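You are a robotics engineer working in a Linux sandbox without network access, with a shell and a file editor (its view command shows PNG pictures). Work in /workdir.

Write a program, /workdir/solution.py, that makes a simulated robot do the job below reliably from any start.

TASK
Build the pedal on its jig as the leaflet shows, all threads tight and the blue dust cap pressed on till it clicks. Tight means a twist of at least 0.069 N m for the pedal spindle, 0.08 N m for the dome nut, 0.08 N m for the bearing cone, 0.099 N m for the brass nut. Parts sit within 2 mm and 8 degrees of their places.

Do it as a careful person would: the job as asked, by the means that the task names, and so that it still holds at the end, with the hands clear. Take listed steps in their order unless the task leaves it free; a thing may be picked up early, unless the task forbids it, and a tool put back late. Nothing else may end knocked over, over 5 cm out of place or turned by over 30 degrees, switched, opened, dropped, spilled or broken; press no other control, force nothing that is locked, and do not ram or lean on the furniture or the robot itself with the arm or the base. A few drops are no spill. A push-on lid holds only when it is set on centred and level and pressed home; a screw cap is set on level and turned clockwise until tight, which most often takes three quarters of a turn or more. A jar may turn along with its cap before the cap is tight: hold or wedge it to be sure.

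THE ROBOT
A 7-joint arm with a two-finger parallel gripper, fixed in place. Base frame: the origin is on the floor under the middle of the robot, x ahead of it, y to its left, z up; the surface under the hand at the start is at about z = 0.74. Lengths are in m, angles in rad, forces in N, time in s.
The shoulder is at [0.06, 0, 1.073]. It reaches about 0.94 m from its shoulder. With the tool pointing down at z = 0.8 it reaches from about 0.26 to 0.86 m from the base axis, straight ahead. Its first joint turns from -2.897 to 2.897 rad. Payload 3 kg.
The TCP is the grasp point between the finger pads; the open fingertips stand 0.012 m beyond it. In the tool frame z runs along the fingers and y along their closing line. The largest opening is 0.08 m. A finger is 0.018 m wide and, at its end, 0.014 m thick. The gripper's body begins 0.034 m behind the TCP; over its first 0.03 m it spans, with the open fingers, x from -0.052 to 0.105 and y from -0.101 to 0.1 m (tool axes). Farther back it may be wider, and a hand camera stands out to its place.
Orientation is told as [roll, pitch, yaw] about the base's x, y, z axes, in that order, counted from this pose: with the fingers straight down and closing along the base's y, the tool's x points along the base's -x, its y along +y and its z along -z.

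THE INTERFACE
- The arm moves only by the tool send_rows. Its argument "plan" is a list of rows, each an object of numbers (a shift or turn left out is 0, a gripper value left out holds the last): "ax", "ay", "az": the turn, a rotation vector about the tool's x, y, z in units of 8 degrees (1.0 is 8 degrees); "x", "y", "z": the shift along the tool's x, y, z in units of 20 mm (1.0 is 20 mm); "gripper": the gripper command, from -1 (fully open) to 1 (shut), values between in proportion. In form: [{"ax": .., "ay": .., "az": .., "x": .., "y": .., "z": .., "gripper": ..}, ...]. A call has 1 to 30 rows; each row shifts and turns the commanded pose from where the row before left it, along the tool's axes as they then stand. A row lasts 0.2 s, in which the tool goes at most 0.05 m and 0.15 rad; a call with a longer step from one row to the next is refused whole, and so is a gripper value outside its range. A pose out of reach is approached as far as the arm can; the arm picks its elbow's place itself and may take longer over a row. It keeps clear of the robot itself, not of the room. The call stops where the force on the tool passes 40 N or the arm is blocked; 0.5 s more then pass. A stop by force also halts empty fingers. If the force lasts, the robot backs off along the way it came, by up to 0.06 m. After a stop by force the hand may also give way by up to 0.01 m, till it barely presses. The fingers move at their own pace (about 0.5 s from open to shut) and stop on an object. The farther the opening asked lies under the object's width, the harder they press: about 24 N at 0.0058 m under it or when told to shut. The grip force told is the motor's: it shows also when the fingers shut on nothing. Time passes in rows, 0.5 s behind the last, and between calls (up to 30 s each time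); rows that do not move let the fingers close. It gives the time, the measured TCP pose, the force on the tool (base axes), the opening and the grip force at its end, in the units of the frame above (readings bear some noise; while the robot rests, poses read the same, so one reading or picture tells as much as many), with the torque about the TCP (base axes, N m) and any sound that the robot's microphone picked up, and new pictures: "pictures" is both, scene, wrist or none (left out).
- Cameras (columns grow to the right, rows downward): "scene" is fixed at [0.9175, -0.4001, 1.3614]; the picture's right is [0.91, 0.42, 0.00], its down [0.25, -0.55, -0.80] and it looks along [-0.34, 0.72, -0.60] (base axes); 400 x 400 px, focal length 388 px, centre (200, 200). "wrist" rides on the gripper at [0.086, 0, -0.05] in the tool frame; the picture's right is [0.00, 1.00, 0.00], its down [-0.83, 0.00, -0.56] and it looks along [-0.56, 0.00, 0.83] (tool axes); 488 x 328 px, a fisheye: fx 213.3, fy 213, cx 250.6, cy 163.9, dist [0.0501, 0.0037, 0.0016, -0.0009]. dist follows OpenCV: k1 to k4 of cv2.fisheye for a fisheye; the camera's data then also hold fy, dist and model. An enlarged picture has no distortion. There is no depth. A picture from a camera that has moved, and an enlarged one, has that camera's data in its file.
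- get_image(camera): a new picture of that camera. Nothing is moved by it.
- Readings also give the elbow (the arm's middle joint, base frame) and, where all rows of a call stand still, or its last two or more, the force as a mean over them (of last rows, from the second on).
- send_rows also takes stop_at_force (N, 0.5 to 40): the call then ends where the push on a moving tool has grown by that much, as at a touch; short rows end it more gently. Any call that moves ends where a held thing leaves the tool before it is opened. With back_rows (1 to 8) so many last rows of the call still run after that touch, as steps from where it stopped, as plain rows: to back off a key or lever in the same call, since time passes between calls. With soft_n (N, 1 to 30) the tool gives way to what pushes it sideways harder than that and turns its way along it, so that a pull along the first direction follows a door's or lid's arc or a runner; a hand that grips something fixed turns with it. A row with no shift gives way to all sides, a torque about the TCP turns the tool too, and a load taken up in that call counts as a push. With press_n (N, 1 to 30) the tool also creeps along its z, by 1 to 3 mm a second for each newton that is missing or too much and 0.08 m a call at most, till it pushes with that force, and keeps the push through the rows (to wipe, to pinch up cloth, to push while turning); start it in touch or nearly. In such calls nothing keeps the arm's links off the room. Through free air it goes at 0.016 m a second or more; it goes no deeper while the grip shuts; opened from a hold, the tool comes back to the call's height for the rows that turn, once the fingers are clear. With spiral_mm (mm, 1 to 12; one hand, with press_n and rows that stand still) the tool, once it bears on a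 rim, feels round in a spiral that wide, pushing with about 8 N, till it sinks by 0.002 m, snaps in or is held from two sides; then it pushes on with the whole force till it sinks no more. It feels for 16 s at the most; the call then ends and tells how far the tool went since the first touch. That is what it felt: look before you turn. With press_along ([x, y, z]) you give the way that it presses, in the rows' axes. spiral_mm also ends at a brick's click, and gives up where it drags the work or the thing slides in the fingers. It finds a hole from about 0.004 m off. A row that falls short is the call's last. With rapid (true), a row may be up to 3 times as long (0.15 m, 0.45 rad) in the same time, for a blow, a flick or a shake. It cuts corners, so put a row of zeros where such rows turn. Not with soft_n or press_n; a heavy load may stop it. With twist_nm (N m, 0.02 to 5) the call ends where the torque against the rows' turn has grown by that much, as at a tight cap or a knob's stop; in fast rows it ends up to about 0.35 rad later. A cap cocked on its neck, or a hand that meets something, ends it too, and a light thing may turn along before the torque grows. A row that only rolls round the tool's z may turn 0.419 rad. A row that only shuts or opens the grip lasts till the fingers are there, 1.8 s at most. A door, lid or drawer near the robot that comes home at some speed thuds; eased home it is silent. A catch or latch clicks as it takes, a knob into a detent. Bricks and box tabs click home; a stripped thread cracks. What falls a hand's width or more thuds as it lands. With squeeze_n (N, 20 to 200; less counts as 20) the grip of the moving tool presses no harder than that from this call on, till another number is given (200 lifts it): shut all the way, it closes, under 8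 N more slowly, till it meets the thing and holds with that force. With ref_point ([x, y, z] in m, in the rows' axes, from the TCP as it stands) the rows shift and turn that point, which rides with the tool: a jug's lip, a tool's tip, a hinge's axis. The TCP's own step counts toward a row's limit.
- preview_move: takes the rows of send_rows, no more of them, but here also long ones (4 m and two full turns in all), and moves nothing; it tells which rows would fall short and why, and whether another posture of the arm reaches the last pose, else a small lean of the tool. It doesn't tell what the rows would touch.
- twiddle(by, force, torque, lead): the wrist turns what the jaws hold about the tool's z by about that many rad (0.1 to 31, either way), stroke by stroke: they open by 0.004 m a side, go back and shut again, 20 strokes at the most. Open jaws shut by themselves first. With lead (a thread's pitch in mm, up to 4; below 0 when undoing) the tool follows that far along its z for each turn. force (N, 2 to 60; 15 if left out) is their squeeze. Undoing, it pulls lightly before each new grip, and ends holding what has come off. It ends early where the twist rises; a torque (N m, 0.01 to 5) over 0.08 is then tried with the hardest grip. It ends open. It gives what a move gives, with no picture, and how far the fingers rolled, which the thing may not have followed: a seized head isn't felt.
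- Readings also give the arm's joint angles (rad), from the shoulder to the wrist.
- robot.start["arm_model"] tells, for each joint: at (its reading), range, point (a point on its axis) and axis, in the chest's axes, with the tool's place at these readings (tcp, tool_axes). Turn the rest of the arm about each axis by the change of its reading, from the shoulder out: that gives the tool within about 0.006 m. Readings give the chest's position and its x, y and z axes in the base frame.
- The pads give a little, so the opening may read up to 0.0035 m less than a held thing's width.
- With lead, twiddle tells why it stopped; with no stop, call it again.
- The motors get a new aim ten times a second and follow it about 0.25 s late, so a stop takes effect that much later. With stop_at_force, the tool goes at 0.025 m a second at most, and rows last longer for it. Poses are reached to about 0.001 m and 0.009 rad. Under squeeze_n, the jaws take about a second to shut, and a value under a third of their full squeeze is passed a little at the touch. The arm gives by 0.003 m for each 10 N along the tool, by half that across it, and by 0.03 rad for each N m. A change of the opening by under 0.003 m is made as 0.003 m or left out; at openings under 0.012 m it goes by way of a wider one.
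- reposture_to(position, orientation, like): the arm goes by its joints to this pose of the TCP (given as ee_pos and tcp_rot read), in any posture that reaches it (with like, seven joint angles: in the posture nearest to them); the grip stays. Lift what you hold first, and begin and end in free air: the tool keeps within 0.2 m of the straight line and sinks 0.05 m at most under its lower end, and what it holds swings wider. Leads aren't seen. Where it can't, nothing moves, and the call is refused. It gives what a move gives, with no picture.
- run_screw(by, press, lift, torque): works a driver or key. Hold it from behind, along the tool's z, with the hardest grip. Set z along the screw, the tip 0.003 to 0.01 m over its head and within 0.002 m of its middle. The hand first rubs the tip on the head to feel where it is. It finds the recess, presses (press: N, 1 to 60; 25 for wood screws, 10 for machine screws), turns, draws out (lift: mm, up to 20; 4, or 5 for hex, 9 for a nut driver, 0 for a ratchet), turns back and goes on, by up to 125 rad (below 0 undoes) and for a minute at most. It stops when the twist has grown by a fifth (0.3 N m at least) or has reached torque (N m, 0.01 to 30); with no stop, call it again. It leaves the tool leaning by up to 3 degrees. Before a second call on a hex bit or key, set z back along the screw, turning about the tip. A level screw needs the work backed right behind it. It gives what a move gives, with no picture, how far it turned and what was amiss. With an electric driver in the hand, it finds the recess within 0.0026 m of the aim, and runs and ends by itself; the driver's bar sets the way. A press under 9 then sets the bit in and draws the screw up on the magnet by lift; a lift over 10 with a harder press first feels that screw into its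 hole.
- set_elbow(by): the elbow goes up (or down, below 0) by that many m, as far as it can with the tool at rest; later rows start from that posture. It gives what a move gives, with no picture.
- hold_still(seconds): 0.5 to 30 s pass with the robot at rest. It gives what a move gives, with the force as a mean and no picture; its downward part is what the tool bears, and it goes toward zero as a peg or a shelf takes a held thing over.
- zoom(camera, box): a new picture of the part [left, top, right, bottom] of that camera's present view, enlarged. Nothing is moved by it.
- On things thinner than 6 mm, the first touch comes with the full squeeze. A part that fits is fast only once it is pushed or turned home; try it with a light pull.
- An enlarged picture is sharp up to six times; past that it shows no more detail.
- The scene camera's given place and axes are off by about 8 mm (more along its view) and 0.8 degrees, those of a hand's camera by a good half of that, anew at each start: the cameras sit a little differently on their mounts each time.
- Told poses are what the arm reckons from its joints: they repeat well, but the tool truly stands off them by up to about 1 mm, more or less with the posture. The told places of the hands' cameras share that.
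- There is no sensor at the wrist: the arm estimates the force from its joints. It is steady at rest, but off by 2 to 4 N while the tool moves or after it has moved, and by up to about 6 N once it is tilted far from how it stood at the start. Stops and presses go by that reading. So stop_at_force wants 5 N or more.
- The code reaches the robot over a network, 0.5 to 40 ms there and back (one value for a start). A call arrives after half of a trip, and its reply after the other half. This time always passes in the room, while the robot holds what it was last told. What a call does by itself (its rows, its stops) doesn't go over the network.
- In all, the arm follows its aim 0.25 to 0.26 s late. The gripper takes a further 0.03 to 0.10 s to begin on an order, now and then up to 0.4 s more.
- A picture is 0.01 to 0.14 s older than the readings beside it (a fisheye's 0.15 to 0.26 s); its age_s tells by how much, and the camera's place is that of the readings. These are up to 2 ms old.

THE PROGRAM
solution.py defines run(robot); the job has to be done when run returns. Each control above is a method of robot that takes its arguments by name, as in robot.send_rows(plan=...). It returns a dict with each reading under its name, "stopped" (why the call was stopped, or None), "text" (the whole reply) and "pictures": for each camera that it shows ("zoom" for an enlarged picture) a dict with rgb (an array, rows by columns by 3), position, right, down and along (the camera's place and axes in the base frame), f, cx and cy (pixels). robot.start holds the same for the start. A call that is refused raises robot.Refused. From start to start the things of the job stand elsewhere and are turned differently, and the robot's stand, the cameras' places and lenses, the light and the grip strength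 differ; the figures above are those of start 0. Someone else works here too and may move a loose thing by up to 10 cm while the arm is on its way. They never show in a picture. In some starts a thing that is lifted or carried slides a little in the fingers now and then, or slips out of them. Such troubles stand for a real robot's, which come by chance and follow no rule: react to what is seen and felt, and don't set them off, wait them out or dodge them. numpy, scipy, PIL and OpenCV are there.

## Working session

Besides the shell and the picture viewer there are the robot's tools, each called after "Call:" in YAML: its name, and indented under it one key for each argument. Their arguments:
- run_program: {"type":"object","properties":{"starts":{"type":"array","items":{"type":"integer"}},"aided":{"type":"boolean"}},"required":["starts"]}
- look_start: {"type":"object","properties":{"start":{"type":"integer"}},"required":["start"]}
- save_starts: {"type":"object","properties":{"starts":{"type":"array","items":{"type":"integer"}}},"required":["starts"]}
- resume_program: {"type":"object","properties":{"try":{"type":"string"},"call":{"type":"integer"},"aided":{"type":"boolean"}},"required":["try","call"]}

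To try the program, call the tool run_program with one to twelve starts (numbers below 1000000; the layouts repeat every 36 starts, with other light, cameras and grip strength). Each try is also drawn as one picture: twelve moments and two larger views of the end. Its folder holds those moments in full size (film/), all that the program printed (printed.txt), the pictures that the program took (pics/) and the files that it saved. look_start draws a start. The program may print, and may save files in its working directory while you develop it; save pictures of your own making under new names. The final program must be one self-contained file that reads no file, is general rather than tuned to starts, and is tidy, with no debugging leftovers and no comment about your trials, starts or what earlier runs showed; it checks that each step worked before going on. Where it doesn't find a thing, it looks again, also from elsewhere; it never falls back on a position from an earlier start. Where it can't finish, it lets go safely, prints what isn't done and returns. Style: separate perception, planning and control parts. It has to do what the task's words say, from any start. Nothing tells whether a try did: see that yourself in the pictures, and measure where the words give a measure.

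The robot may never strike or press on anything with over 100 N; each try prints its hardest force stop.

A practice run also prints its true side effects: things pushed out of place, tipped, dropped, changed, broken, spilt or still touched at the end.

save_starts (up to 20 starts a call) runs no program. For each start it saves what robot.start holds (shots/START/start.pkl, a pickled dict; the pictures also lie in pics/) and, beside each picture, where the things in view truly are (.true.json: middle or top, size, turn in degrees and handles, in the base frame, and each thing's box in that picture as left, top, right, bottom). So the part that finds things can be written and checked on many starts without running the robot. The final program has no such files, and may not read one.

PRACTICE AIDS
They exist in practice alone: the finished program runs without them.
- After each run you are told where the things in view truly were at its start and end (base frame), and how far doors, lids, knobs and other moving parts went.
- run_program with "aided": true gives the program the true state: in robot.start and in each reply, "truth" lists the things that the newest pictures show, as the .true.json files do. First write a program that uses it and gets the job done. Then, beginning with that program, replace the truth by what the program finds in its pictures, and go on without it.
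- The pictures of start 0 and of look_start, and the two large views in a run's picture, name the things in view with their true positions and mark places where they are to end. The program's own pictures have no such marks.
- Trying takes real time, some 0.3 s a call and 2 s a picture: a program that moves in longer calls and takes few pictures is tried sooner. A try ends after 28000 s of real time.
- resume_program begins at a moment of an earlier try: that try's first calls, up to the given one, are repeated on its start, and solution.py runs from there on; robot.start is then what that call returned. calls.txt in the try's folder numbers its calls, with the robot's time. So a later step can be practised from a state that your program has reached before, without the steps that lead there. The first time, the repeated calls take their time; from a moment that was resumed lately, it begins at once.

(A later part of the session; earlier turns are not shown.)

Call:
run_program:
  starts: [111,109,120,127,122,78,80,88,112,115,81,110]

```text
start 111: the program ran to its end; ended at 1693 s after 970 calls; force stops 0; side effects: none; picture: runs/033_start111/film.png
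truly, at the start (base frame, m): red seal ring middle [0.378, 0.577, 0.766], turned -53.0 degrees; ball cage middle [0.415, 0.529, 0.764], turned -53.0 degrees; ball cage middle [0.451, 0.481, 0.764], turned -53.0 degrees; rod plate middle [0.344, 0.672, 0.783], turned 28.0 degrees; pedal barrel middle [0.579, 0.604, 0.785], turned -53.0 degrees; rubber block middle [0.636, 0.351, 0.785], turned -121.0 degrees; amber reflector middle [0.738, 0.422, 0.779], turned -45.0 degrees; rubber block middle [0.724, 0.169, 0.775], turned -150.0 degrees; amber reflector middle [0.779, 0.381, 0.779], turned -45.0 degrees; cup plate middle [0.456, 0.56, 0.767], turned -53.0 degrees; cone washer middle [0.737, 0.338, 0.763], turned -45.0 degrees; pedal spindle middle [0.527, 0.671, 0.816], turned -53.0 degrees; bearing cone middle [0.695, 0.379, 0.766], turned -45.0 degrees; blue dust cap middle [0.719, 0.559, 0.754], turned 53.0 degrees; steel parts board middle [0.489, 0.586, 0.754], turned -53.0 degrees
truly, at the end (base frame, m): rod plate middle [0.647, 0.492, 0.843], turned -47.0 degrees; pedal barrel middle [0.647, 0.492, 0.842], turned -9.0 degrees; rubber block middle [0.624, 0.515, 0.842], turned 133.0 degrees; amber reflector middle [0.676, 0.46, 0.846], turned -47.0 degrees; rubber block middle [0.67, 0.467, 0.842], turned -47.0 degrees; cup plate middle [0.647, 0.492, 0.88], turned -48.0 degrees; dome nut middle [0.668, 0.47, 0.886], turned -54.0 degrees; dome nut middle [0.627, 0.513, 0.886], turned -148.0 degrees; blue dust cap middle [0.647, 0.492, 0.894], turned -6.0 degrees; rubber parts board middle [0.765, 0.367, 0.753], turned -45.0 degrees; steel parts board middle [0.489, 0.586, 0.754], turned -53.0 degrees; pedal leaflet middle [0.859, 0.684, 0.873],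 turned -31.0 degrees
The pedal is built.

start 109: the program ran to its end; ended at 1677 s after 994 calls; force stops 0; side effects: none; picture: runs/033_start109/film.png
truly, at the start (base frame, m): red seal ring middle [0.406, 0.461, 0.766], turned -42.0 degrees; ball cage middle [0.45, 0.421, 0.764], turned -42.0 degrees; ball cage middle [0.495, 0.38, 0.764], turned -42.0 degrees; rod plate middle [0.366, 0.552, 0.783], turned -155.0 degrees; pedal barrel middle [0.598, 0.524, 0.785], turned -42.0 degrees; rubber block middle [0.52, 0.22, 0.775], turned -30.0 degrees; amber reflector middle [0.741, 0.274, 0.779], turned -45.0 degrees; rubber block middle [0.542, 0.31, 0.754], turned 45.0 degrees; amber reflector middle [0.782, 0.233, 0.779], turned -45.0 degrees; cup plate middle [0.485, 0.459, 0.767], turned -42.0 degrees; cone washer middle [0.739, 0.191, 0.763], turned -45.0 degrees; pedal spindle middle [0.535, 0.581, 0.816], turned -42.0 degrees; dome nut middle [0.808, 0.252, 0.756], turned -102.0 degrees; dome nut middle [0.534, 0.264, 0.746], turned -10.0 degrees; bearing cone middle [0.698, 0.232, 0.766], turned -45.0 degrees; brass nut middle [0.78, 0.149, 0.763], turned -45.0 degrees
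truly, at the end (base frame, m): rod plate middle [0.647, 0.35, 0.843], turned 134.0 degrees; pedal barrel middle [0.647, 0.35, 0.842], turned 11.0 degrees; rubber block middle [0.67, 0.326, 0.842], turned -53.0 degrees; amber reflector middle [0.675, 0.318, 0.846], turned -53.0 degrees; rubber block middle [0.624, 0.374, 0.842], turned 138.0 degrees; cup plate middle [0.647, 0.35, 0.88], turned -47.0 degrees; dome nut middle [0.626, 0.372, 0.886], turned 177.0 degrees; dome nut middle [0.668, 0.328, 0.886], turned 172.0 degrees; blue dust cap middle [0.647, 0.35, 0.894], turned 45.0 degrees; rubber parts board middle [0.767, 0.219, 0.753], turned -45.0 degrees; steel parts board middle [0.514, 0.49, 0.754], turned -42.0 degrees; pedal leaflet middle [0.777, 0.592, 0.873], turned -40.0 degrees
The pedal is built.

start 120: the program ran to its end; ended at 1661 s after 938 calls; force stops 0; side effects: none; picture: runs/033_start120/film.png
truly, at the start (base frame, m): red seal ring middle [0.39, 0.271, 0.766], turned -40.0 degrees; ball cage middle [0.436, 0.232, 0.764], turned -40.0 degrees; ball cage middle [0.482, 0.193, 0.764], turned -40.0 degrees; rod plate middle [0.539, 0.505, 0.783], turned 131.0 degrees; pedal barrel middle [0.58, 0.341, 0.785], turned -40.0 degrees; rubber block middle [0.644, 0.115, 0.775], turned -133.0 degrees; amber reflector middle [0.74, 0.115, 0.779], turned -45.0 degrees; rubber block middle [0.725, 0.274, 0.775], turned -45.0 degrees; amber reflector middle [0.781, 0.074, 0.779], turned -45.0 degrees; cup plate middle [0.47, 0.272, 0.767], turned -40.0 degrees; pedal spindle middle [0.516, 0.396, 0.816], turned -40.0 degrees; bearing cone middle [0.698, 0.073, 0.766], turned -45.0 degrees; blue dust cap middle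 [0.757, 0.235, 0.754], turned -22.0 degrees; steel parts board middle [0.497, 0.304, 0.754], turned -40.0 degrees; folded yellow t-shirt middle [0.265, 0.541, 0.771], turned -44.0 degrees
truly, at the end (base frame, m): rod plate middle [0.647, 0.209, 0.843], turned 133.0 degrees; pedal barrel middle [0.647, 0.209, 0.842], turned -139.0 degrees; rubber block middle [0.67, 0.184, 0.842], turned -48.0 degrees; amber reflector middle [0.676, 0.177, 0.846], turned -48.0 degrees; rubber block middle [0.625, 0.232, 0.842], turned 133.0 degrees; cup plate middle [0.647, 0.209, 0.88], turned -48.0 degrees; dome nut middle [0.627, 0.231, 0.886], turned -138.0 degrees; dome nut middle [0.668, 0.187, 0.886], turned 131.0 degrees; blue dust cap middle [0.647, 0.209, 0.894], turned -96.0 degrees; pedal leaflet middle [0.851, 0.351, 0.873], turned -47.0 degrees; rubber parts board middle [0.767, 0.06, 0.753], turned -45.0 degrees; steel parts board middle [0.497, 0.304, 0.754], turned -40.0 degrees
The pedal is built.

start 127: the program ran to its end; ended at 1612 s after 965 calls; force stops 0; side effects: none; picture: runs/033_start127/film.png
truly, at the start (base frame, m): red seal ring middle [0.311, 0.481, 0.766], turned -45.0 degrees; ball cage middle [0.354, 0.439, 0.764], turned -45.0 degrees; ball cage middle [0.396, 0.396, 0.764], turned -45.0 degrees; rod plate middle [0.507, 0.325, 0.785], turned -143.0 degrees; pedal barrel middle [0.507, 0.535, 0.785], turned -45.0 degrees; rubber block middle [0.574, 0.252, 0.775], turned -36.0 degrees; amber reflector middle [0.672, 0.242, 0.779], turned -45.0 degrees; rubber block middle [0.623, 0.485, 0.775], turned -142.0 degrees; amber reflector middle [0.713, 0.201, 0.779], turned -45.0 degrees; cup plate middle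 [0.391, 0.476, 0.767], turned -45.0 degrees; cone washer middle [0.671, 0.158, 0.763], turned -45.0 degrees; pedal spindle middle [0.447, 0.595, 0.816], turned -45.0 degrees; dome nut middle [0.796, 0.177, 0.756], turned 71.0 degrees; dome nut middle [0.606, 0.063, 0.746], turned 91.0 degrees; bearing cone middle [0.629, 0.199, 0.766], turned -45.0 degrees; brass nut middle [0.712, 0.118, 0.763], turned -45.0 degrees
truly, at the end (base frame, m): rod plate middle [0.576, 0.35, 0.843], turned -47.0 degrees; pedal barrel middle [0.576, 0.35, 0.842], turned -4.0 degrees; rubber block middle [0.599, 0.326, 0.842], turned -47.0 degrees; amber reflector middle [0.606, 0.319, 0.846], turned -47.0 degrees; rubber block middle [0.554, 0.374, 0.842], turned 133.0 degrees; cup plate middle [0.577, 0.35, 0.88], turned -48.0 degrees; dome nut middle [0.556, 0.372, 0.886], turned -44.0 degrees; dome nut middle [0.597, 0.328, 0.886], turned -79.0 degrees; blue dust cap middle [0.577, 0.35, 0.894], turned -27.0 degrees; rubber parts board middle [0.699, 0.187, 0.753], turned -45.0 degrees; steel parts board middle [0.42, 0.505, 0.754], turned -45.0 degrees; pedal leaflet middle [0.806, 0.525, 0.873], turned -46.0 degrees
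The pedal is built.

start 122: the program ran to its end; ended at 1372 s after 712 calls; force stops 0; side effects: none; picture: runs/033_start122/film.png
truly, at the start (base frame, m): red seal ring middle [0.378, 0.442, 0.766], turned -75.0 degrees; ball cage middle [0.394, 0.384, 0.764], turned -75.0 degrees; ball cage middle [0.409, 0.326, 0.764], turned -75.0 degrees; rod plate middle [0.516, 0.544, 0.783], turned -139.0 degrees; pedal barrel middle [0.574, 0.39, 0.785], turned -75.0 degrees; rubber block middle [0.692, 0.375, 0.775], turned -21.0 degrees; amber reflector middle [0.729, 0.197, 0.779], turned -45.0 degrees; rubber block middle [0.726, -0.061, 0.775], turned -59.0 degrees; amber reflector middle [0.77, 0.156, 0.779], turned -45.0 degrees; cup plate middle [0.444, 0.397, 0.767], turned -75.0 degrees; cone washer middle [0.728, 0.113, 0.763], turned -45.0 degrees; pedal spindle middle [0.552, 0.472, 0.816], turned -75.0 degrees; bearing cone middle [0.687, 0.154, 0.766], turned -45.0 degrees; brass nut middle [0.769, 0.072, 0.763], turned -45.0 degrees; blue dust cap middle [0.605, 0.245, 0.754], turned -3.0 degrees; steel parts board middle [0.484, 0.408, 0.754], turned -75.0 degrees
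truly, at the end (base frame, m): rod plate middle [0.647, 0.28, 0.843], turned 133.0 degrees; pedal barrel middle [0.647, 0.28, 0.842], turned -11.0 degrees; rubber block middle [0.624, 0.304, 0.842], turned 133.0 degrees; amber reflector middle [0.677, 0.248, 0.846], turned -46.0 degrees; rubber block middle [0.67, 0.255, 0.842], turned -46.0 degrees; cup plate middle [0.647, 0.279, 0.88], turned 134.0 degrees; cone washer middle [0.728, 0.113, 0.763], turned -45.0 degrees; pedal spindle middle [0.647, 0.279, 0.838], turned 25.0 degrees; dome nut middle [0.918, 0.182, 0.746], turned -104.0 degrees; dome nut middle [0.746, 0.334, 0.746], turned -140.0 degrees; bearing cone middle [0.687, 0.154, 0.766], turned -45.0 degrees; brass nut middle [0.769, 0.072, 0.763], turned -45.0 degrees; blue dust cap middle [0.605, 0.245, 0.754], turned -3.0 degrees; pedal leaflet middle [0.814, 0.494, 0.873], turned -43.0 degrees; rubber parts board middle [0.756, 0.142, 0.753], turned -45.0 degrees; steel parts board middle [0.484, 0.408, 0.754], turned -75.0 degrees
Stopped: there is no way to take the dome nut.
Not done: dome nut, dome nut, cage, cone, washer, brass nut, cap.

start 78: the program ran to its end; ended at 1135 s after 712 calls; force stops 1, the hardest at 40 N; side effects: none; picture: runs/033_start78/film.png
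truly, at the start (base frame, m): red seal ring middle [0.335, 0.396, 0.766], turned -55.0 degrees; ball cage middle [0.369, 0.347, 0.764], turned -55.0 degrees; ball cage middle [0.404, 0.298, 0.764], turned -55.0 degrees; rod plate middle [0.604, 0.213, 0.784], turned -180.0 degrees; pedal barrel middle [0.537, 0.414, 0.785], turned -55.0 degrees; rubber block middle [0.695, 0.355, 0.775], turned 122.0 degrees; amber reflector middle [0.731, 0.194, 0.779], turned -43.0 degrees; rubber block middle [0.626, 0.12, 0.785], turned -166.0 degrees; amber reflector middle [0.773, 0.155, 0.779], turned -43.0 degrees; cup plate middle [0.412, 0.376, 0.767], turned -55.0 degrees; cone washer middle [0.733, 0.111, 0.763], turned -43.0 degrees; pedal spindle middle [0.488, 0.484, 0.816], turned -55.0 degrees; dome nut middle [0.924, 0.182, 0.746], turned -84.0 degrees; dome nut middle [0.885, 0.105, 0.746], turned -180.0 degrees; bearing cone middle [0.69, 0.15, 0.766], turned -43.0 degrees; brass nut middle [0.775, 0.072, 0.763], turned -43.0 degrees
truly, at the end (base frame, m): ball cage middle [0.404, 0.298, 0.764], turned -55.0 degrees; rod plate middle [0.647, 0.28, 0.843], turned 133.0 degrees; pedal barrel middle [0.647, 0.28, 0.842], turned 2.0 degrees; rubber block middle [0.625, 0.304, 0.842], turned 133.0 degrees; amber reflector middle [0.677, 0.249, 0.846], turned -48.0 degrees; rubber block middle [0.67, 0.256, 0.842], turned -47.0 degrees; cup plate middle [0.647, 0.28, 0.88], turned -48.0 degrees; cone washer middle [0.733, 0.111, 0.763], turned -43.0 degrees; pedal spindle middle [0.647, 0.279, 0.838], turned 44.0 degrees; dome nut middle [0.924, 0.182, 0.746], turned -84.0 degrees; dome nut middle [0.885, 0.105, 0.746], turned -180.0 degrees; bearing cone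 middle [0.69, 0.15, 0.766], turned -43.0 degrees; brass nut middle [0.775, 0.072, 0.763], turned -43.0 degrees; blue dust cap middle [0.472, 0.241, 0.754], turned -134.0 degrees; rubber parts board middle [0.76, 0.14, 0.753], turned -43.0 degrees; pedal leaflet middle [0.773, 0.52, 0.873], turned -47.0 degrees
Stopped: the arm fell short.
Not done: dome nut, dome nut, cage, cone, washer, brass nut, cap.

start 80: the program ran to its end; ended at 1760 s after 972 calls; force stops 0; side effects: none; picture: runs/033_start80/film.png
truly, at the start (base frame, m): red seal ring middle [0.411, 0.363, 0.766], turned -49.0 degrees; ball cage middle [0.45, 0.318, 0.764], turned -49.0 degrees; ball cage middle [0.489, 0.272, 0.764], turned -49.0 degrees; rod plate middle [0.607, 0.224, 0.75], turned 116.0 degrees; pedal barrel middle [0.609, 0.403, 0.785], turned -49.0 degrees; rubber block middle [0.644, 0.091, 0.775], turned 67.0 degrees; amber reflector middle [0.827, 0.175, 0.779], turned -43.0 degrees; rubber block middle [0.64, 0.174, 0.775], turned 63.0 degrees; amber reflector middle [0.87, 0.136, 0.779], turned -43.0 degrees; cup plate middle [0.489, 0.352, 0.767], turned -49.0 degrees; cone washer middle [0.829, 0.092, 0.763], turned -43.0 degrees; pedal spindle middle [0.554, 0.467, 0.816], turned -49.0 degrees; dome nut middle [0.809, 0.288, 0.746], turned -11.0 degrees; bearing cone middle [0.786, 0.132, 0.766], turned -43.0 degrees; brass nut middle [0.871, 0.053, 0.763], turned -43.0 degrees; blue dust cap middle [0.696, 0.16, 0.754], turned -90.0 degrees
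truly, at the end (base frame, m): rod plate middle [0.718, 0.279, 0.843], turned -46.0 degrees; pedal barrel middle [0.718, 0.279, 0.842], turned 22.0 degrees; rubber block middle [0.741, 0.255, 0.842], turned -48.0 degrees; amber reflector middle [0.747, 0.247, 0.846], turned -48.0 degrees; rubber block middle [0.695, 0.303, 0.842], turned 130.0 degrees; cup plate middle [0.718, 0.279, 0.88], turned -47.0 degrees; dome nut middle [0.697, 0.301, 0.886], turned -125.0 degrees; dome nut middle [0.739, 0.258, 0.886], turned 117.0 degrees; blue dust cap middle [0.718, 0.279, 0.894], turned -161.0 degrees; pedal leaflet middle [0.886, 0.5, 0.873], turned -56.0 degrees; steel parts board middle [0.521, 0.379, 0.754], turned -49.0 degrees; rubber parts board middle [0.856, 0.121, 0.753], turned -43.0 degrees
The pedal is built.

start 88: the program ran to its end; ended at 2186 s after 1490 calls; force stops 0; side effects: none; picture: runs/033_start88/film.png
truly, at the start (base frame, m): red seal ring middle [0.388, 0.313, 0.766], turned -26.0 degrees; ball cage middle [0.442, 0.287, 0.764], turned -26.0 degrees; ball cage middle [0.496, 0.26, 0.764], turned -26.0 degrees; rod plate middle [0.568, 0.196, 0.783], turned -52.0 degrees; pedal barrel middle [0.555, 0.427, 0.785], turned -26.0 degrees; rubber block middle [0.86, -0.018, 0.775], turned 96.0 degrees; amber reflector middle [0.778, 0.175, 0.779], turned -49.0 degrees; rubber block middle [0.704, -0.028, 0.775], turned -131.0 degrees; amber reflector middle [0.816, 0.131, 0.779], turned -49.0 degrees; cup plate middle [0.465, 0.333, 0.767], turned -26.0 degrees; cone washer middle [0.771, 0.092, 0.763], turned -49.0 degrees; pedal spindle middle [0.479, 0.464, 0.816], turned -26.0 degrees; dome nut middle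 [0.642, 0.066, 0.745], turned -19.0 degrees; bearing cone middle [0.733, 0.135, 0.766], turned -49.0 degrees; brass nut middle [0.809, 0.048, 0.763], turned -49.0 degrees; blue dust cap middle [0.535, 0.143, 0.754], turned 20.0 degrees
truly, at the end (base frame, m): ball cage middle [0.496, 0.259, 0.764], turned -26.0 degrees; rod plate middle [0.683, 0.244, 0.843], turned -47.0 degrees; pedal barrel middle [0.683, 0.244, 0.842], turned 19.0 degrees; rubber block middle [0.66, 0.268, 0.842], turned 133.0 degrees; amber reflector middle [0.713, 0.212, 0.846], turned -47.0 degrees; rubber block middle [0.706, 0.22, 0.842], turned -47.0 degrees; cup plate middle [0.683, 0.244, 0.88], turned -48.0 degrees; cone washer middle [0.771, 0.092, 0.763], turned -49.0 degrees; pedal spindle middle [0.682, 0.244, 0.838], turned 74.0 degrees; dome nut middle [0.613, 0.146, 0.746], turned -45.0 degrees; dome nut middle [0.703, 0.222, 0.886], turned -84.0 degrees; bearing cone middle [0.733, 0.135, 0.766], turned -49.0 degrees; brass nut middle [0.809, 0.048, 0.763], turned -49.0 degrees; blue dust cap middle [0.535, 0.143, 0.754], turned 20.0 degrees; rubber parts board middle [0.801, 0.118, 0.753], turned -49.0 degrees; steel parts board middle [0.483, 0.369, 0.754], turned -26.0 degrees
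Stopped: there is no way to take the dome nut.
Not done: dome nut, cage, cone, washer, brass nut, cap.

start 112: the program ran to its end; ended at 1964 s after 1393 calls; force stops 0; side effects: none; picture: runs/033_start112/film.png
truly, at the start (base frame, m): red seal ring middle [0.324, 0.487, 0.766], turned -54.0 degrees; ball cage middle [0.359, 0.438, 0.764], turned -54.0 degrees; ball cage middle [0.394, 0.39, 0.764], turned -54.0 degrees; rod plate middle [0.581, 0.458, 0.792], turned 132.0 degrees; pedal barrel middle [0.525, 0.509, 0.785], turned -54.0 degrees; rubber block middle [0.493, 0.249, 0.775], turned -96.0 degrees; amber reflector middle [0.693, 0.28, 0.779], turned -45.0 degrees; rubber block middle [0.573, 0.317, 0.775], turned -158.0 degrees; amber reflector middle [0.734, 0.239, 0.779], turned -45.0 degrees; cup plate middle [0.401, 0.469, 0.767], turned -54.0 degrees; cone washer middle [0.691, 0.196, 0.763], turned -45.0 degrees; pedal spindle middle [0.476, 0.578, 0.816], turned -54.0 degrees; dome nut middle [0.699, 0.427, 0.746], turned -173.0 degrees; bearing cone middle [0.65, 0.237, 0.766], turned -45.0 degrees; brass nut middle [0.732, 0.155, 0.763], turned -45.0 degrees; blue dust cap middle [0.647, 0.471, 0.754], turned -2.0 degrees
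truly, at the end (base frame, m): ball cage middle [0.394, 0.39, 0.764], turned -54.0 degrees; rod plate middle [0.611, 0.385, 0.843], turned 136.0 degrees; pedal barrel middle [0.611, 0.386, 0.842], turned -8.0 degrees; rubber block middle [0.635, 0.361, 0.842], turned -44.0 degrees; amber reflector middle [0.642, 0.354, 0.846], turned -45.0 degrees; rubber block middle [0.587, 0.408, 0.842], turned 138.0 degrees; amber reflector middle [0.58, 0.415, 0.846], turned -42.0 degrees; cup plate middle [0.611, 0.385, 0.88], turned -45.0 degrees; cone washer middle [0.691, 0.196, 0.763], turned -45.0 degrees; pedal spindle middle [0.612, 0.385, 0.838], turned 31.0 degrees; dome nut middle [0.514, 0.287, 0.745], turned 63.0 degrees; bearing cone middle [0.65, 0.237, 0.766], turned -45.0 degrees; brass nut middle [0.732, 0.155, 0.763], turned -45.0 degrees; blue dust cap middle [0.647, 0.471, 0.754], turned -2.0 degrees; steel parts board middle [0.435, 0.493, 0.754], turned -54.0 degrees; rubber parts board middle [0.72, 0.224, 0.753], turned -45.0 degrees
Stopped: there is no way to take the dome nut.
Not done: dome nut, dome nut, cage, cone, washer, brass nut, cap.

start 115: the program ran to its end; ended at 2185 s after 1485 calls; force stops 0; side effects: none; picture: runs/033_start115/film.png
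truly, at the start (base frame, m): red seal ring middle [0.809, 0.336, 0.766], turned 180.0 degrees; ball cage middle [0.749, 0.336, 0.764], turned 180.0 degrees; ball cage middle [0.689, 0.337, 0.764], turned 180.0 degrees; rod plate middle [0.87, 0.178, 0.784], turned -55.0 degrees; pedal barrel middle [0.709, 0.161, 0.785], turned 180.0 degrees; rubber block middle [0.493, 0.371, 0.775], turned -127.0 degrees; amber reflector middle [0.416, 0.245, 0.779], turned -179.0 degrees; rubber block middle [0.382, -0.015, 0.775], turned -64.0 degrees; amber reflector middle [0.358, 0.244, 0.779], turned -179.0 degrees; cup plate middle [0.749, 0.284, 0.767], turned 180.0 degrees; cone washer middle [0.357, 0.304, 0.763], turned -179.0 degrees; pedal spindle middle [0.794, 0.16, 0.816], turned 180.0 degrees; dome nut middle [0.276, 0.224, 0.756], turned -61.0 degrees; bearing cone middle [0.415, 0.305, 0.766], turned -179.0 degrees; brass nut middle [0.299, 0.303, 0.763], turned -179.0 degrees; blue dust cap middle [0.554, 0.399, 0.754], turned -106.0 degrees
truly, at the end (base frame, m): ball cage middle [0.689, 0.336, 0.764], turned 180.0 degrees; rod plate middle [0.539, 0.245, 0.843], turned -1.0 degrees; pedal barrel middle [0.54, 0.245, 0.842], turned 135.0 degrees; rubber block middle [0.506, 0.246, 0.842], turned 179.0 degrees; amber reflector middle [0.496, 0.247, 0.846], turned 179.0 degrees; rubber block middle [0.572, 0.244, 0.842], turned -2.0 degrees; amber reflector middle [0.582, 0.244, 0.846], turned 178.0 degrees; cup plate middle [0.54, 0.246, 0.88], turned 179.0 degrees; cone washer middle [0.357, 0.304, 0.763], turned -179.0 degrees; pedal spindle middle [0.54, 0.245, 0.839], turned 163.0 degrees; dome nut middle [0.501, 0.366, 0.746], turned 160.0 degrees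; dome nut middle [0.276, 0.224, 0.756], turned -61.0 degrees; bearing cone middle [0.415, 0.305, 0.766], turned -179.0 degrees; brass nut middle [0.299, 0.303, 0.763], turned -179.0 degrees; blue dust cap middle [0.554, 0.399, 0.754], turned -106.0 degrees; rubber parts board middle [0.357, 0.264, 0.753], turned -179.0 degrees
Stopped: there is no way to take the dome nut.
Not done: dome nut, dome nut, cage, cone, washer, brass nut, cap.

start 81: the program ran to its end; ended at 2143 s after 1354 calls; force stops 0; side effects: none; picture: runs/033_start81/film.png
truly, at the start (base frame, m): red seal ring middle [0.286, 0.471, 0.766], turned -54.0 degrees; ball cage middle [0.321, 0.423, 0.764], turned -54.0 degrees; ball cage middle [0.357, 0.374, 0.764], turned -54.0 degrees; rod plate middle [0.411, 0.489, 0.8], turned -54.0 degrees; pedal barrel middle [0.487, 0.495, 0.785], turned -54.0 degrees; rubber block middle [0.476, 0.266, 0.775], turned -22.0 degrees; amber reflector middle [0.655, 0.248, 0.779], turned -47.0 degrees; rubber block middle [0.507, 0.14, 0.753], turned -49.0 degrees; amber reflector middle [0.694, 0.206, 0.779], turned -47.0 degrees; cup plate middle [0.363, 0.453, 0.767], turned -54.0 degrees; cone washer middle [0.651, 0.164, 0.763], turned -47.0 degrees; pedal spindle middle [0.436, 0.563, 0.816], turned -54.0 degrees; dome nut middle [0.462, 0.337, 0.746], turned 36.0 degrees; bearing cone middle [0.611, 0.206, 0.766], turned -47.0 degrees; brass nut middle [0.691, 0.122, 0.763], turned -47.0 degrees; blue dust cap middle [0.683, 0.026, 0.754], turned -147.0 degrees
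truly, at the end (base frame, m): rod plate middle [0.577, 0.35, 0.843], turned -47.0 degrees; pedal barrel middle [0.576, 0.35, 0.842], turned -12.0 degrees; rubber block middle [0.554, 0.375, 0.842], turned 133.0 degrees; amber reflector middle [0.606, 0.318, 0.846], turned -48.0 degrees; rubber block middle [0.599, 0.326, 0.842], turned -48.0 degrees; amber reflector middle [0.548, 0.382, 0.846], turned -47.0 degrees; cup plate middle [0.577, 0.35, 0.88], turned -48.0 degrees; dome nut middle [0.597, 0.328, 0.886], turned -121.0 degrees; dome nut middle [0.556, 0.372, 0.886], turned 180.0 degrees; blue dust cap middle [0.577, 0.35, 0.894], turned -88.0 degrees; rubber parts board middle [0.68, 0.192, 0.753], turned -47.0 degrees; pedal leaflet middle [0.74, 0.586, 0.873], turned -40.0 degrees; steel parts board middle [0.397, 0.478, 0.754], turned -54.0 degrees
The pedal is built.

start 110: the program ran to its end; ended at 1410 s after 952 calls; force stops 0; side effects: none; picture: runs/033_start110/film.png
truly, at the start (base frame, m): red seal ring middle [0.385, 0.413, 0.766], turned -41.0 degrees; ball cage middle [0.43, 0.373, 0.764], turned -41.0 degrees; ball cage middle [0.474, 0.333, 0.764], turned -41.0 degrees; rod plate middle [0.441, 0.602, 0.783], turned 26.0 degrees; pedal barrel middle [0.576, 0.478, 0.785], turned -41.0 degrees; rubber block middle [0.706, 0.407, 0.775], turned -168.0 degrees; amber reflector middle [0.747, 0.224, 0.779], turned -42.0 degrees; rubber block middle [0.568, 0.177, 0.775], turned -71.0 degrees; amber reflector middle [0.79, 0.185, 0.779], turned -42.0 degrees; cup plate middle [0.464, 0.412, 0.767], turned -41.0 degrees; cone washer middle [0.749, 0.14, 0.763], turned -42.0 degrees; pedal spindle middle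 [0.512, 0.535, 0.816], turned -41.0 degrees; bearing cone middle [0.707, 0.179, 0.766], turned -42.0 degrees; brass nut middle [0.792, 0.101, 0.763], turned -42.0 degrees; blue dust cap middle [0.774, 0.056, 0.764], turned -68.0 degrees; steel parts board middle [0.492, 0.443, 0.754], turned -41.0 degrees
truly, at the end (base frame, m): ball cage middle [0.474, 0.333, 0.764], turned -41.0 degrees; rod plate middle [0.647, 0.35, 0.843], turned -47.0 degrees; pedal barrel middle [0.648, 0.35, 0.842], turned 16.0 degrees; rubber block middle [0.625, 0.375, 0.842], turned 132.0 degrees; amber reflector middle [0.676, 0.318, 0.846], turned -48.0 degrees; rubber block middle [0.67, 0.326, 0.842], turned -48.0 degrees; cup plate middle [0.647, 0.35, 0.88], turned -48.0 degrees; cone washer middle [0.749, 0.14, 0.763], turned -42.0 degrees; pedal spindle middle [0.647, 0.35, 0.839], turned 63.0 degrees; dome nut middle [0.668, 0.328, 0.886], turned 178.0 degrees; dome nut middle [0.603, 0.296, 0.745], turned -36.0 degrees; bearing cone middle [0.706, 0.179, 0.766], turned -42.0 degrees; brass nut middle [0.792, 0.101, 0.763], turned -42.0 degrees; blue dust cap middle [0.774, 0.056, 0.764], turned -68.0 degrees; rubber parts board middle [0.776, 0.17, 0.753], turned -42.0 degrees; steel parts board middle [0.492, 0.443, 0.754], turned -41.0 degrees
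Stopped: there is no way to take the dome nut.
Not done: dome nut, cage, cone, washer, brass nut, cap.
```

```bash
cd /workdir
for r in 111 109 120 127 80 81; do echo "== $r"; grep -E "TROUBLE|REFUSED|left the tool|thud|END|lower short [2-9]" runs/033_start$r/log.txt | cut -c1-170; done; for r in 122 78; do echo "== $r"; grep -E "dome|TROUBLE|REFUSED|left the tool|thud|END|short|awkward" runs/033_start$r/log.txt | cut -c1-190 | head -40; done
```

```text
== 111
 238 174 TROUBLE there is no way for the arm o79.9 F0.1
 272 199  lower short 3.1 [0.6, -0.9, 0.8] [ 0.63  0.98  0.09  1.03 -0.04  1.2  -2.62]
 459 272 REFUSED reposture_to it found no way there; nothing moved
 725 453  lower short 74.4 [0.4, 0.2, 3.1] [ 0.89  0.85 -0.23  1.1   0.18  1.21  1.46]
 934 598  lower short 2.0 [2.3, -2.8, 4.5] [ 0.45  0.93  0.33  1.13 -0.29  1.12 -2.54]
1109 669  lower short 2.3 [-1.2, 0.0, 5.8] [ 0.45  0.93  0.46  1.18 -0.41  1.13 -2.4 ]
1481 851  lower short 5.4 [-2.1, -2.8, 8.3] [ 0.9   0.92 -0.32  1.13  0.28  1.14 -1.78]
1519 884  lower short 2.1 [-0.2, -1.0, 5.0] [ 0.8   0.88 -0.17  1.14  0.14  1.13 -2.68]
1693 970 END real 2925 cpu 149 rss 381
== 109
 150 114  lower short 3.3 [-0.4, 0.0, 1.6] [ 0.05  0.72  0.58  1.65 -0.48  0.92 -2.51]
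 552 326  lower short 72.4 [1.0, 0.2, 1.3] [ 0.47  0.56  0.02  1.58  0.    1.   -1.86]
 687 425  lower short 2.7 [2.6, 0.3, 2.1] [ 0.35  0.6   0.16  1.58 -0.1   0.97 -1.81]
 699 437  lower short 2.4 [1.2, 0.8, 5.2] [ 0.33  0.61  0.16  1.56 -0.01  1.   -1.87]
 721 459  lower short 2.4 [1.5, -0.2, 4.5] [ 0.27  0.64  0.21  1.52  0.07  1.06 -1.93]
 745 483  lower short 2.4 [1.2, 0.6, 2.4] [ 0.23  0.68  0.24  1.45  0.13  1.14 -1.97]
 868 565  lower short 4.8 [0.2, 0.4, 7.5] [ 0.48  0.62  0.07  1.65 -0.05  0.87 -1.77]
 881 576 TROUBLE the cup plate is not in its seat o80.0 F0.0
 949 633  lower short 2.3 [-0.1, 1.2, 6.2] [ 0.29  0.64  0.25  1.61 -0.19  0.92 -2.7 ]
1112 702  lower short 2.5 [0.0, 1.1, 4.0] [ 0.14  0.66  0.52  1.67 -0.4   0.92 -2.51]
1497 905  lower short 2.5 [-0.5, 0.4, 5.1] [ 0.13  0.64  0.49  1.65 -0.36  0.94 -2.56]
1676 994 END real 2987 cpu 168 rss 267
== 120
 206 144  lower short 3.5 [-1.5, -1.2, 2.7] [-0.16  0.53  0.53  1.93 -0.38  0.77 -2.73]
 645 392  lower short 76.0 [-2.3, -0.4, 2.6] [ 0.82  0.34 -0.44  1.98  0.17  0.84  1.05]
 848 529  lower short 2.5 [-1.7, -0.1, 5.0] [ 0.08  0.48  0.23  1.88 -0.15  0.8  -2.92]
1051 633  lower short 2.4 [-3.6, -0.5, 5.9] [ 0.35  0.39  0.04  2.   -0.02  0.74 -2.92]
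1467 842  lower short 2.7 [-3.8, 0.6, 2.5] [-0.04  0.44  0.41  1.93 -0.24  0.82 -2.81]
1624 914  lower short 2.8 [-4.8, 0.1, 8.7] [ 0.33  0.5  -0.01  1.79  0.12  1.01  0.51]
1660 938 END real 2899 cpu 166 rss 282
== 127
  92  77  lower short 3.2 [0.6, -0.6, -0.6] [ 0.08  0.54  0.55  1.93 -0.39  0.77 -2.47]
 462 282  lower short 75.9 [1.0, 0.1, 0.8] [ 0.21  0.44  0.31  1.81  0.13  0.99 -1.92]
 470 290  lower short 75.3 [1.5, -0.1, 1.0] [ 0.2   0.44  0.32  1.81  0.14  0.99 -1.94]
 682 444  lower short 4.5 [-1.5, -1.4, 9.3] [ 0.51  0.46  0.1   1.92 -0.06  0.75 -1.69]
 695 455 TROUBLE the cup plate is not in its seat o80.1 F0.0
 730 483  lower short 4.7 [-1.1, -1.5, 8.3] [ 0.49  0.46  0.11  1.93 -0.07  0.74 -1.69]
 743 494 TROUBLE the cup plate is not in its seat o80.1 F0.1
 774 517  lower short 4.6 [1.1, -0.5, 7.8] [ 0.44  0.47  0.16  1.93 -0.11  0.74 -1.67]
 786 528 TROUBLE the cup plate is not in its seat o80.1 F0.0
 858 584  lower short 2.1 [0.2, -0.9, 5.0] [ 0.18  0.5   0.4   1.88 -0.25  0.82 -2.61]
1023 658  lower short 2.0 [-1.1, -1.6, 6.3] [ 0.6   0.42  0.05  1.96 -0.04  0.76 -2.65]
1441 879  lower short 2.5 [0.1, -0.7, 1.6] [ 0.55  0.41  0.05  1.92 -0.03  0.81 -2.7 ]
1612 965 END real 2724 cpu 133 rss 291
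== 80
 127  97 REFUSED reposture_to it found no way there; nothing moved
 338 217  lower short 3.1 [1.2, -1.8, 0.2] [ 0.09  0.77  0.39  1.49 -0.32  0.95 -2.75]
 721 415  lower short 75.3 [3.0, -1.1, 2.8] [ 0.29  0.69  0.09  1.38 -0.06  1.07 -1.97]
 976 589  lower short 2.0 [1.2, -0.8, 5.9] [ 0.19  0.74  0.23  1.44 -0.18  0.97 -2.86]
1140 661  lower short 2.6 [1.1, -3.1, 6.4] [ 0.45  0.66 -0.01  1.55 -0.02  0.94  0.28]
1562 881  lower short 2.3 [1.6, -1.4, 4.5] [ 0.08  0.86  0.47  1.24 -0.32  1.29 -2.76]
1760 972 END real 2974 cpu 163 rss 271
== 81
 187 141  lower short 3.2 [1.3, -0.4, -2.2] [ 0.5   0.47  0.1   1.94 -0.07  0.74 -2.67]
 746 465  lower short 3.4 [-1.2, 1.5, 4.7] [ 0.61  0.34  0.05  2.    0.01  0.74 -0.13]
 760 479  lower short 3.6 [-1.7, 0.6, 5.4] [ 0.62  0.34  0.04  1.99 -0.04  0.75 -0.1 ]
 773 493  lower short 4.8 [-1.0, 1.6, 1.4] [ 0.62  0.35  0.05  1.99 -0.03  0.76 -0.11]
 783 503  lower short 3.4 [-2.5, 2.3, 5.9] [ 0.62  0.34  0.05  2.   -0.04  0.75 -0.1 ]
 792 513  lower short 3.5 [-2.4, 3.4, 7.2] [ 0.62  0.35  0.05  1.99 -0.04  0.75 -0.12]
 800 521  lower short 3.1 [-3.1, 2.0, 6.4] [ 0.61  0.34  0.06  2.   -0.03  0.74 -0.13]
 814 535  lower short 4.7 [-1.0, 0.2, 0.9] [ 0.6   0.34  0.06  2.01 -0.03  0.73 -0.14]
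 824 545  lower short 4.8 [-0.8, 0.4, 1.4] [ 0.6   0.34  0.07  1.99 -0.03  0.77 -0.14]
 825 546 TROUBLE the reflector does not go onto its place o3.2 F21.6
 883 602  lower short 2.8 [0.2, 0.1, -1.7] [ 0.44  0.37  0.09  2.41 -0.09  0.38 -0.46]
 893 611  lower short 2.9 [-0.5, -0.4, -1.4] [ 0.42  0.37  0.1   2.42 -0.09  0.36 -0.47]
 980 672  lower short 4.8 [0.6, -1.0, 7.0] [ 0.1   0.53  0.53  1.92 -0.39  0.79 -1.5 ]
 993 683 TROUBLE the cup plate did not go on o80.1 F0.0
1027 708  lower short 4.4 [-3.1, 0.1, 7.0] [ 0.63  0.46 -0.04  1.93  0.03  0.74 -1.76]
1040 719 TROUBLE the cup plate is not in its seat o80.1 F0.1
1071 742  lower short 6.9 [-1.7, 0.0, -2.8] [ 0.59  0.46  0.01  1.93 -0.02  0.76 -1.77]
1083 754  lower short 4.6 [-2.1, -2.1, 6.9] [ 0.59  0.5   0.01  1.85 -0.04  0.87 -1.7 ]
1095 765 TROUBLE the cup plate is not in its seat o80.1 F0.0
1126 788  lower short 4.6 [-2.6, 0.0, 7.5] [ 0.52  0.47  0.07  1.92 -0.06  0.76 -1.71]
1139 799 TROUBLE the cup plate is not in its seat o80.1 F0.1
1168 822  lower short 4.5 [-3.4, 0.0, 9.9] [ 0.46  0.47  0.13  1.93 -0.09  0.75 -1.69]
1180 833 TROUBLE the cup plate is not in its seat o80.1 F0.0
1212 858  lower short 7.8 [-1.2, 1.7, -1.5] [ 0.42  0.46  0.18  1.93 -0.12  0.76 -1.7 ]
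1222 868  lower short 4.4 [-2.4, -1.3, 7.1] [ 0.43  0.48  0.18  1.91 -0.13  0.78 -1.66]
1235 879 TROUBLE the cup plate is not in its seat o80.1 F0.0
1267 905  lower short 4.4 [-2.3, -1.4, 8.1] [ 0.38  0.48  0.23  1.92 -0.17  0.76 -1.63]
1280 916 TROUBLE the cup plate is not in its seat o80.1 F0.0
1351 972  lower short 2.1 [0.4, -1.3, 2.1] [ 0.23  0.48  0.34  1.9  -0.21  0.8  -2.63]
1528 1045  lower short 2.5 [-1.0, 0.5, 2.8] [ 0.14  0.49  0.54  1.95 -0.35  0.8  -2.45]
1952 1260  lower short 2.7 [-0.1, -0.6, -1.6] [ 0.36  0.42  0.25  1.93 -0.14  0.81 -2.63]
2143 1354 END real 3603 cpu 185 rss 280
== 122
  44  56 survey #1 9.9s rod plate (-279.9 94.3 0.1 y86.0 t0.2); cap (-6.1 -53.4 -0.0 y45.1 t0.5); block (292.7 -182.7 1.1 y-13.1 t0.3); block (-38.9 98.7 -0.7 y24.9 t0.2); dome nut (30.8 109
  44  56 awkward ['block', 'dome nut']
 121  86  look #6 dome nut s0.80 flat (259.6 123.3 0.1 y120.2 t0.2) moved 0.4 0.3s
 121  86  plan transfer dome nut NONE 0.4s
 121  86  plan transfer dome nut c11.6 w13 pad[-5 10] pick f-119 l-35 o21 > f160 l-35 z0 o23 0.3s
 121  86 awkward ['dome nut']
 136  89  look #7 dome nut s0.73 flat (259.9 123.1 0.0 y121.3 t0.1) moved 0.3 0.4s
 136  89  plan transfer dome nut NONE 0.1s
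 136  89  plan transfer dome nut c11.7 w13 pad[-5 10] pick f-118 l-35 o21 > f160 l-35 z0 o23 0.2s
 169 110  lower short 3.5 [0.6, 0.5, -1.7] [ 0.41  0.53  0.04  1.82 -0.02  0.78 -2.86]
 515 282  lower short 1.5 [-0.7, -1.5, -1.2] [ 0.01  0.61  0.48  1.81 -0.37  0.81 -1.68]
 616 358  lower short 74.1 [-2.1, 0.8, 0.6] [ 0.32  0.41  0.2   1.84 -0.12  0.9   1.36]
 625 368  lower short 73.3 [-1.2, -0.2, -0.2] [ 0.32  0.41  0.2   1.84 -0.11  0.9   1.36]
 640 379  lower short 1.7 [-0.3, -2.6, 1.3] [ 0.34  0.52  0.18  1.86 -0.14  0.76  1.37]
 802 492  lower short 4.7 [-1.0, -0.5, 6.9] [ 0.27  0.53  0.19  1.82 -0.14  0.79 -1.84]
 814 503 TROUBLE the cup plate is not in its seat o79.8 F0.1
 854 531  lower short 8.2 [-0.4, -2.1, -0.1] [ 0.27  0.53  0.19  1.82 -0.13  0.8  -1.83]
 865 541  lower short 8.1 [0.3, 0.0, 0.6] [ 0.26  0.53  0.2   1.82 -0.14  0.81 -1.86]
 884 559 == STEP 10 dome nut real 1251 cpu 121
 892 562  look #83 dome nut s0.79 flat (30.7 108.9 0.1 y85.0 t0.1) moved 0.5 0.3s
 892 562  plan fitting dome nut NONE 3.4s
 892 562  plan fitting dome nut NONE 3.4s
 901 565  look #84 dome nut s0.79 flat (30.7 108.9 0.1 y85.1 t0.1) moved 0.0 0.3s
 901 565  plan transfer dome nut NONE 4.0s
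 901 565  plan fitting dome nut NONE 4.2s
 912 568  look #85 dome nut s0.79 flat (30.7 108.9 0.1 y85.0 t0.1) moved 0.0 0.3s
 912 568  plan fitting dome nut NONE 3.5s
 912 568  plan fitting dome nut NONE 3.8s
 921 571  look #86 dome nut s0.80 flat (30.7 108.9 0.1 y85.0 t0.1) moved 0.0 0.3s
 921 571  plan transfer dome nut NONE 4.0s
 921 571  plan fitting dome nut NONE 4.0s
 931 574  look #87 dome nut s0.79 flat (30.8 108.9 0.1 y85.0 t0.1) moved 0.0 0.3s
 931 574  plan fitting dome nut NONE 4.1s
 931 574  plan fitting dome nut NONE 3.6s
 941 577  look #88 dome nut s0.78 flat (30.7 108.9 0.1 y84.8 t0.1) moved 0.0 0.3s
 941 577  plan transfer dome nut NONE 4.1s
 941 577  plan fitting dome nut NONE 4.2s
 941 577 TROUBLE there is no way to take the dome nut o79.8 F0.1
 951 578 == STEP 10 dome nut real 1353 cpu 170
 953 581  look #89 dome nut s0.79 flat (30.7 108.9 0.1 y85.1 t0.1) moved 0.1 0.3s
== 78
  40  54 survey #1 10.4s rod plate (18.1 -72.8 1.9 y-134.9 t6.0); cap (165.5 162.2 28.3 y-135.1 t179.7); block (99.2 -124.3 9.5 y-121.5 t0.2); block (-16.8 86.7 -0.1 y167.0 t0.2); dome nut (
  40  54 awkward ['dome nut', 'cap']
  61  57  look #2 dome nut s0.82 flat (265.0 126.3 0.1 y80.6 t0.1) moved 0.8 0.4s
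  61  57  plan transfer dome nut NONE 0.4s
  61  57  plan transfer dome nut NONE 0.1s
  61  57  plan transfer dome nut NONE 0.1s
  61  57  plan transfer dome nut c8.5 w11 pad[-6 10] pick f-129 l-35 o21 > f160 l-35 z0 o21 0.1s
 162 113 awkward ['dome nut']
 171 116  look #10 dome nut s0.83 flat (264.9 126.3 0.1 y80.5 t0.2) moved 0.1 0.3s
 171 116  plan transfer dome nut NONE 0.1s
 171 116  plan transfer dome nut NONE 0.1s
 171 116  plan transfer dome nut c8.5 w11 pad[-6 10] pick f-129 l-35 o21 > f160 l-35 z0 o21 0.1s
 202 137  lower short 3.2 [1.8, 0.8, 0.2] [ 0.43  0.53  0.02  1.83 -0.01  0.78 -2.86]
 396 215 TROUBLE the seal does not go onto its place o27.6 F16.9
 776 464  lower short 2.2 [0.2, 0.7, 3.3] [ 0.17  0.52  0.25  1.73 -0.2   0.92 -1.83]
 788 476  lower short 1.9 [-1.9, -1.1, 3.8] [ 0.17  0.52  0.26  1.72 -0.19  0.92 -1.84]
 809 499  lower short 2.0 [0.3, -1.3, 3.2] [ 0.14  0.52  0.28  1.72 -0.14  0.93 -1.87]
 935 593 == STEP 10 dome nut real 1298 cpu 125
 941 596  look #87 dome nut s0.80 flat (265.0 126.3 0.1 y80.8 t0.1) moved 0.1 0.3s
 941 596  plan fitting dome nut NONE 0.0s
 944 599  look #88 dome nut s0.79 flat (265.0 126.3 0.1 y80.4 t0.1) moved 0.0 0.3s
 944 599  plan transfer dome nut c8.5 w11 pad[-6 10] pick f-129 l-35 o21 > f-174 l-35 z0 o21 0.1s
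 953 602 TROUBLE the arm fell short o21.2 F0.0
 954 603 == STEP 10 dome nut real 1321 cpu 126
 962 608  look #89 dome nut s0.78 flat (265.2 126.8 0.1 y-39.0 t0.1) moved 0.5 0.4s
 962 608  plan fitting dome nut NONE 0.0s
 964 611  look #90 dome nut s0.79 flat (265.2 126.8 0.1 y80.9 t0.1) moved 0.0 0.4s
 964 611  plan transfer dome nut NONE 0.1s
 964 611  plan transfer dome nut NONE 0.1s
 964 611  plan fitting dome nut NONE 0.0s
 968 614  look #91 dome nut s0.80 flat (265.3 126.4 0.1 y80.4 t0.2) moved 0.5 0.3s
 968 614  plan fitting dome nut NONE 0.0s
 971 617  look #92 dome nut s0.80 flat (265.1 126.3 0.1 y80.2 t0.2) moved 0.2 0.3s
 971 617  plan transfer dome nut c8.5 w11 pad[-6 10] pick f-129 l-35 o21 > f-174 l-35 z0 o21 0.1s
 980 620 TROUBLE the arm fell short o20.7 F0.0
 981 621 == STEP 10 dome nut real 1354 cpu 129
 989 626  look #93 dome nut s0.78 flat (265.3 126.7 0.1 y-39.1 t0.2) moved 0.5 0.4s
 989 626  plan fitting dome nut NONE 0.0s
 991 629  look #94 dome nut s0.78 flat (265.4 127.0 0.1 y-39.2 t0.1) moved 0.3 0.4s
 991 629  plan transfer dome nut NONE 0.1s
```

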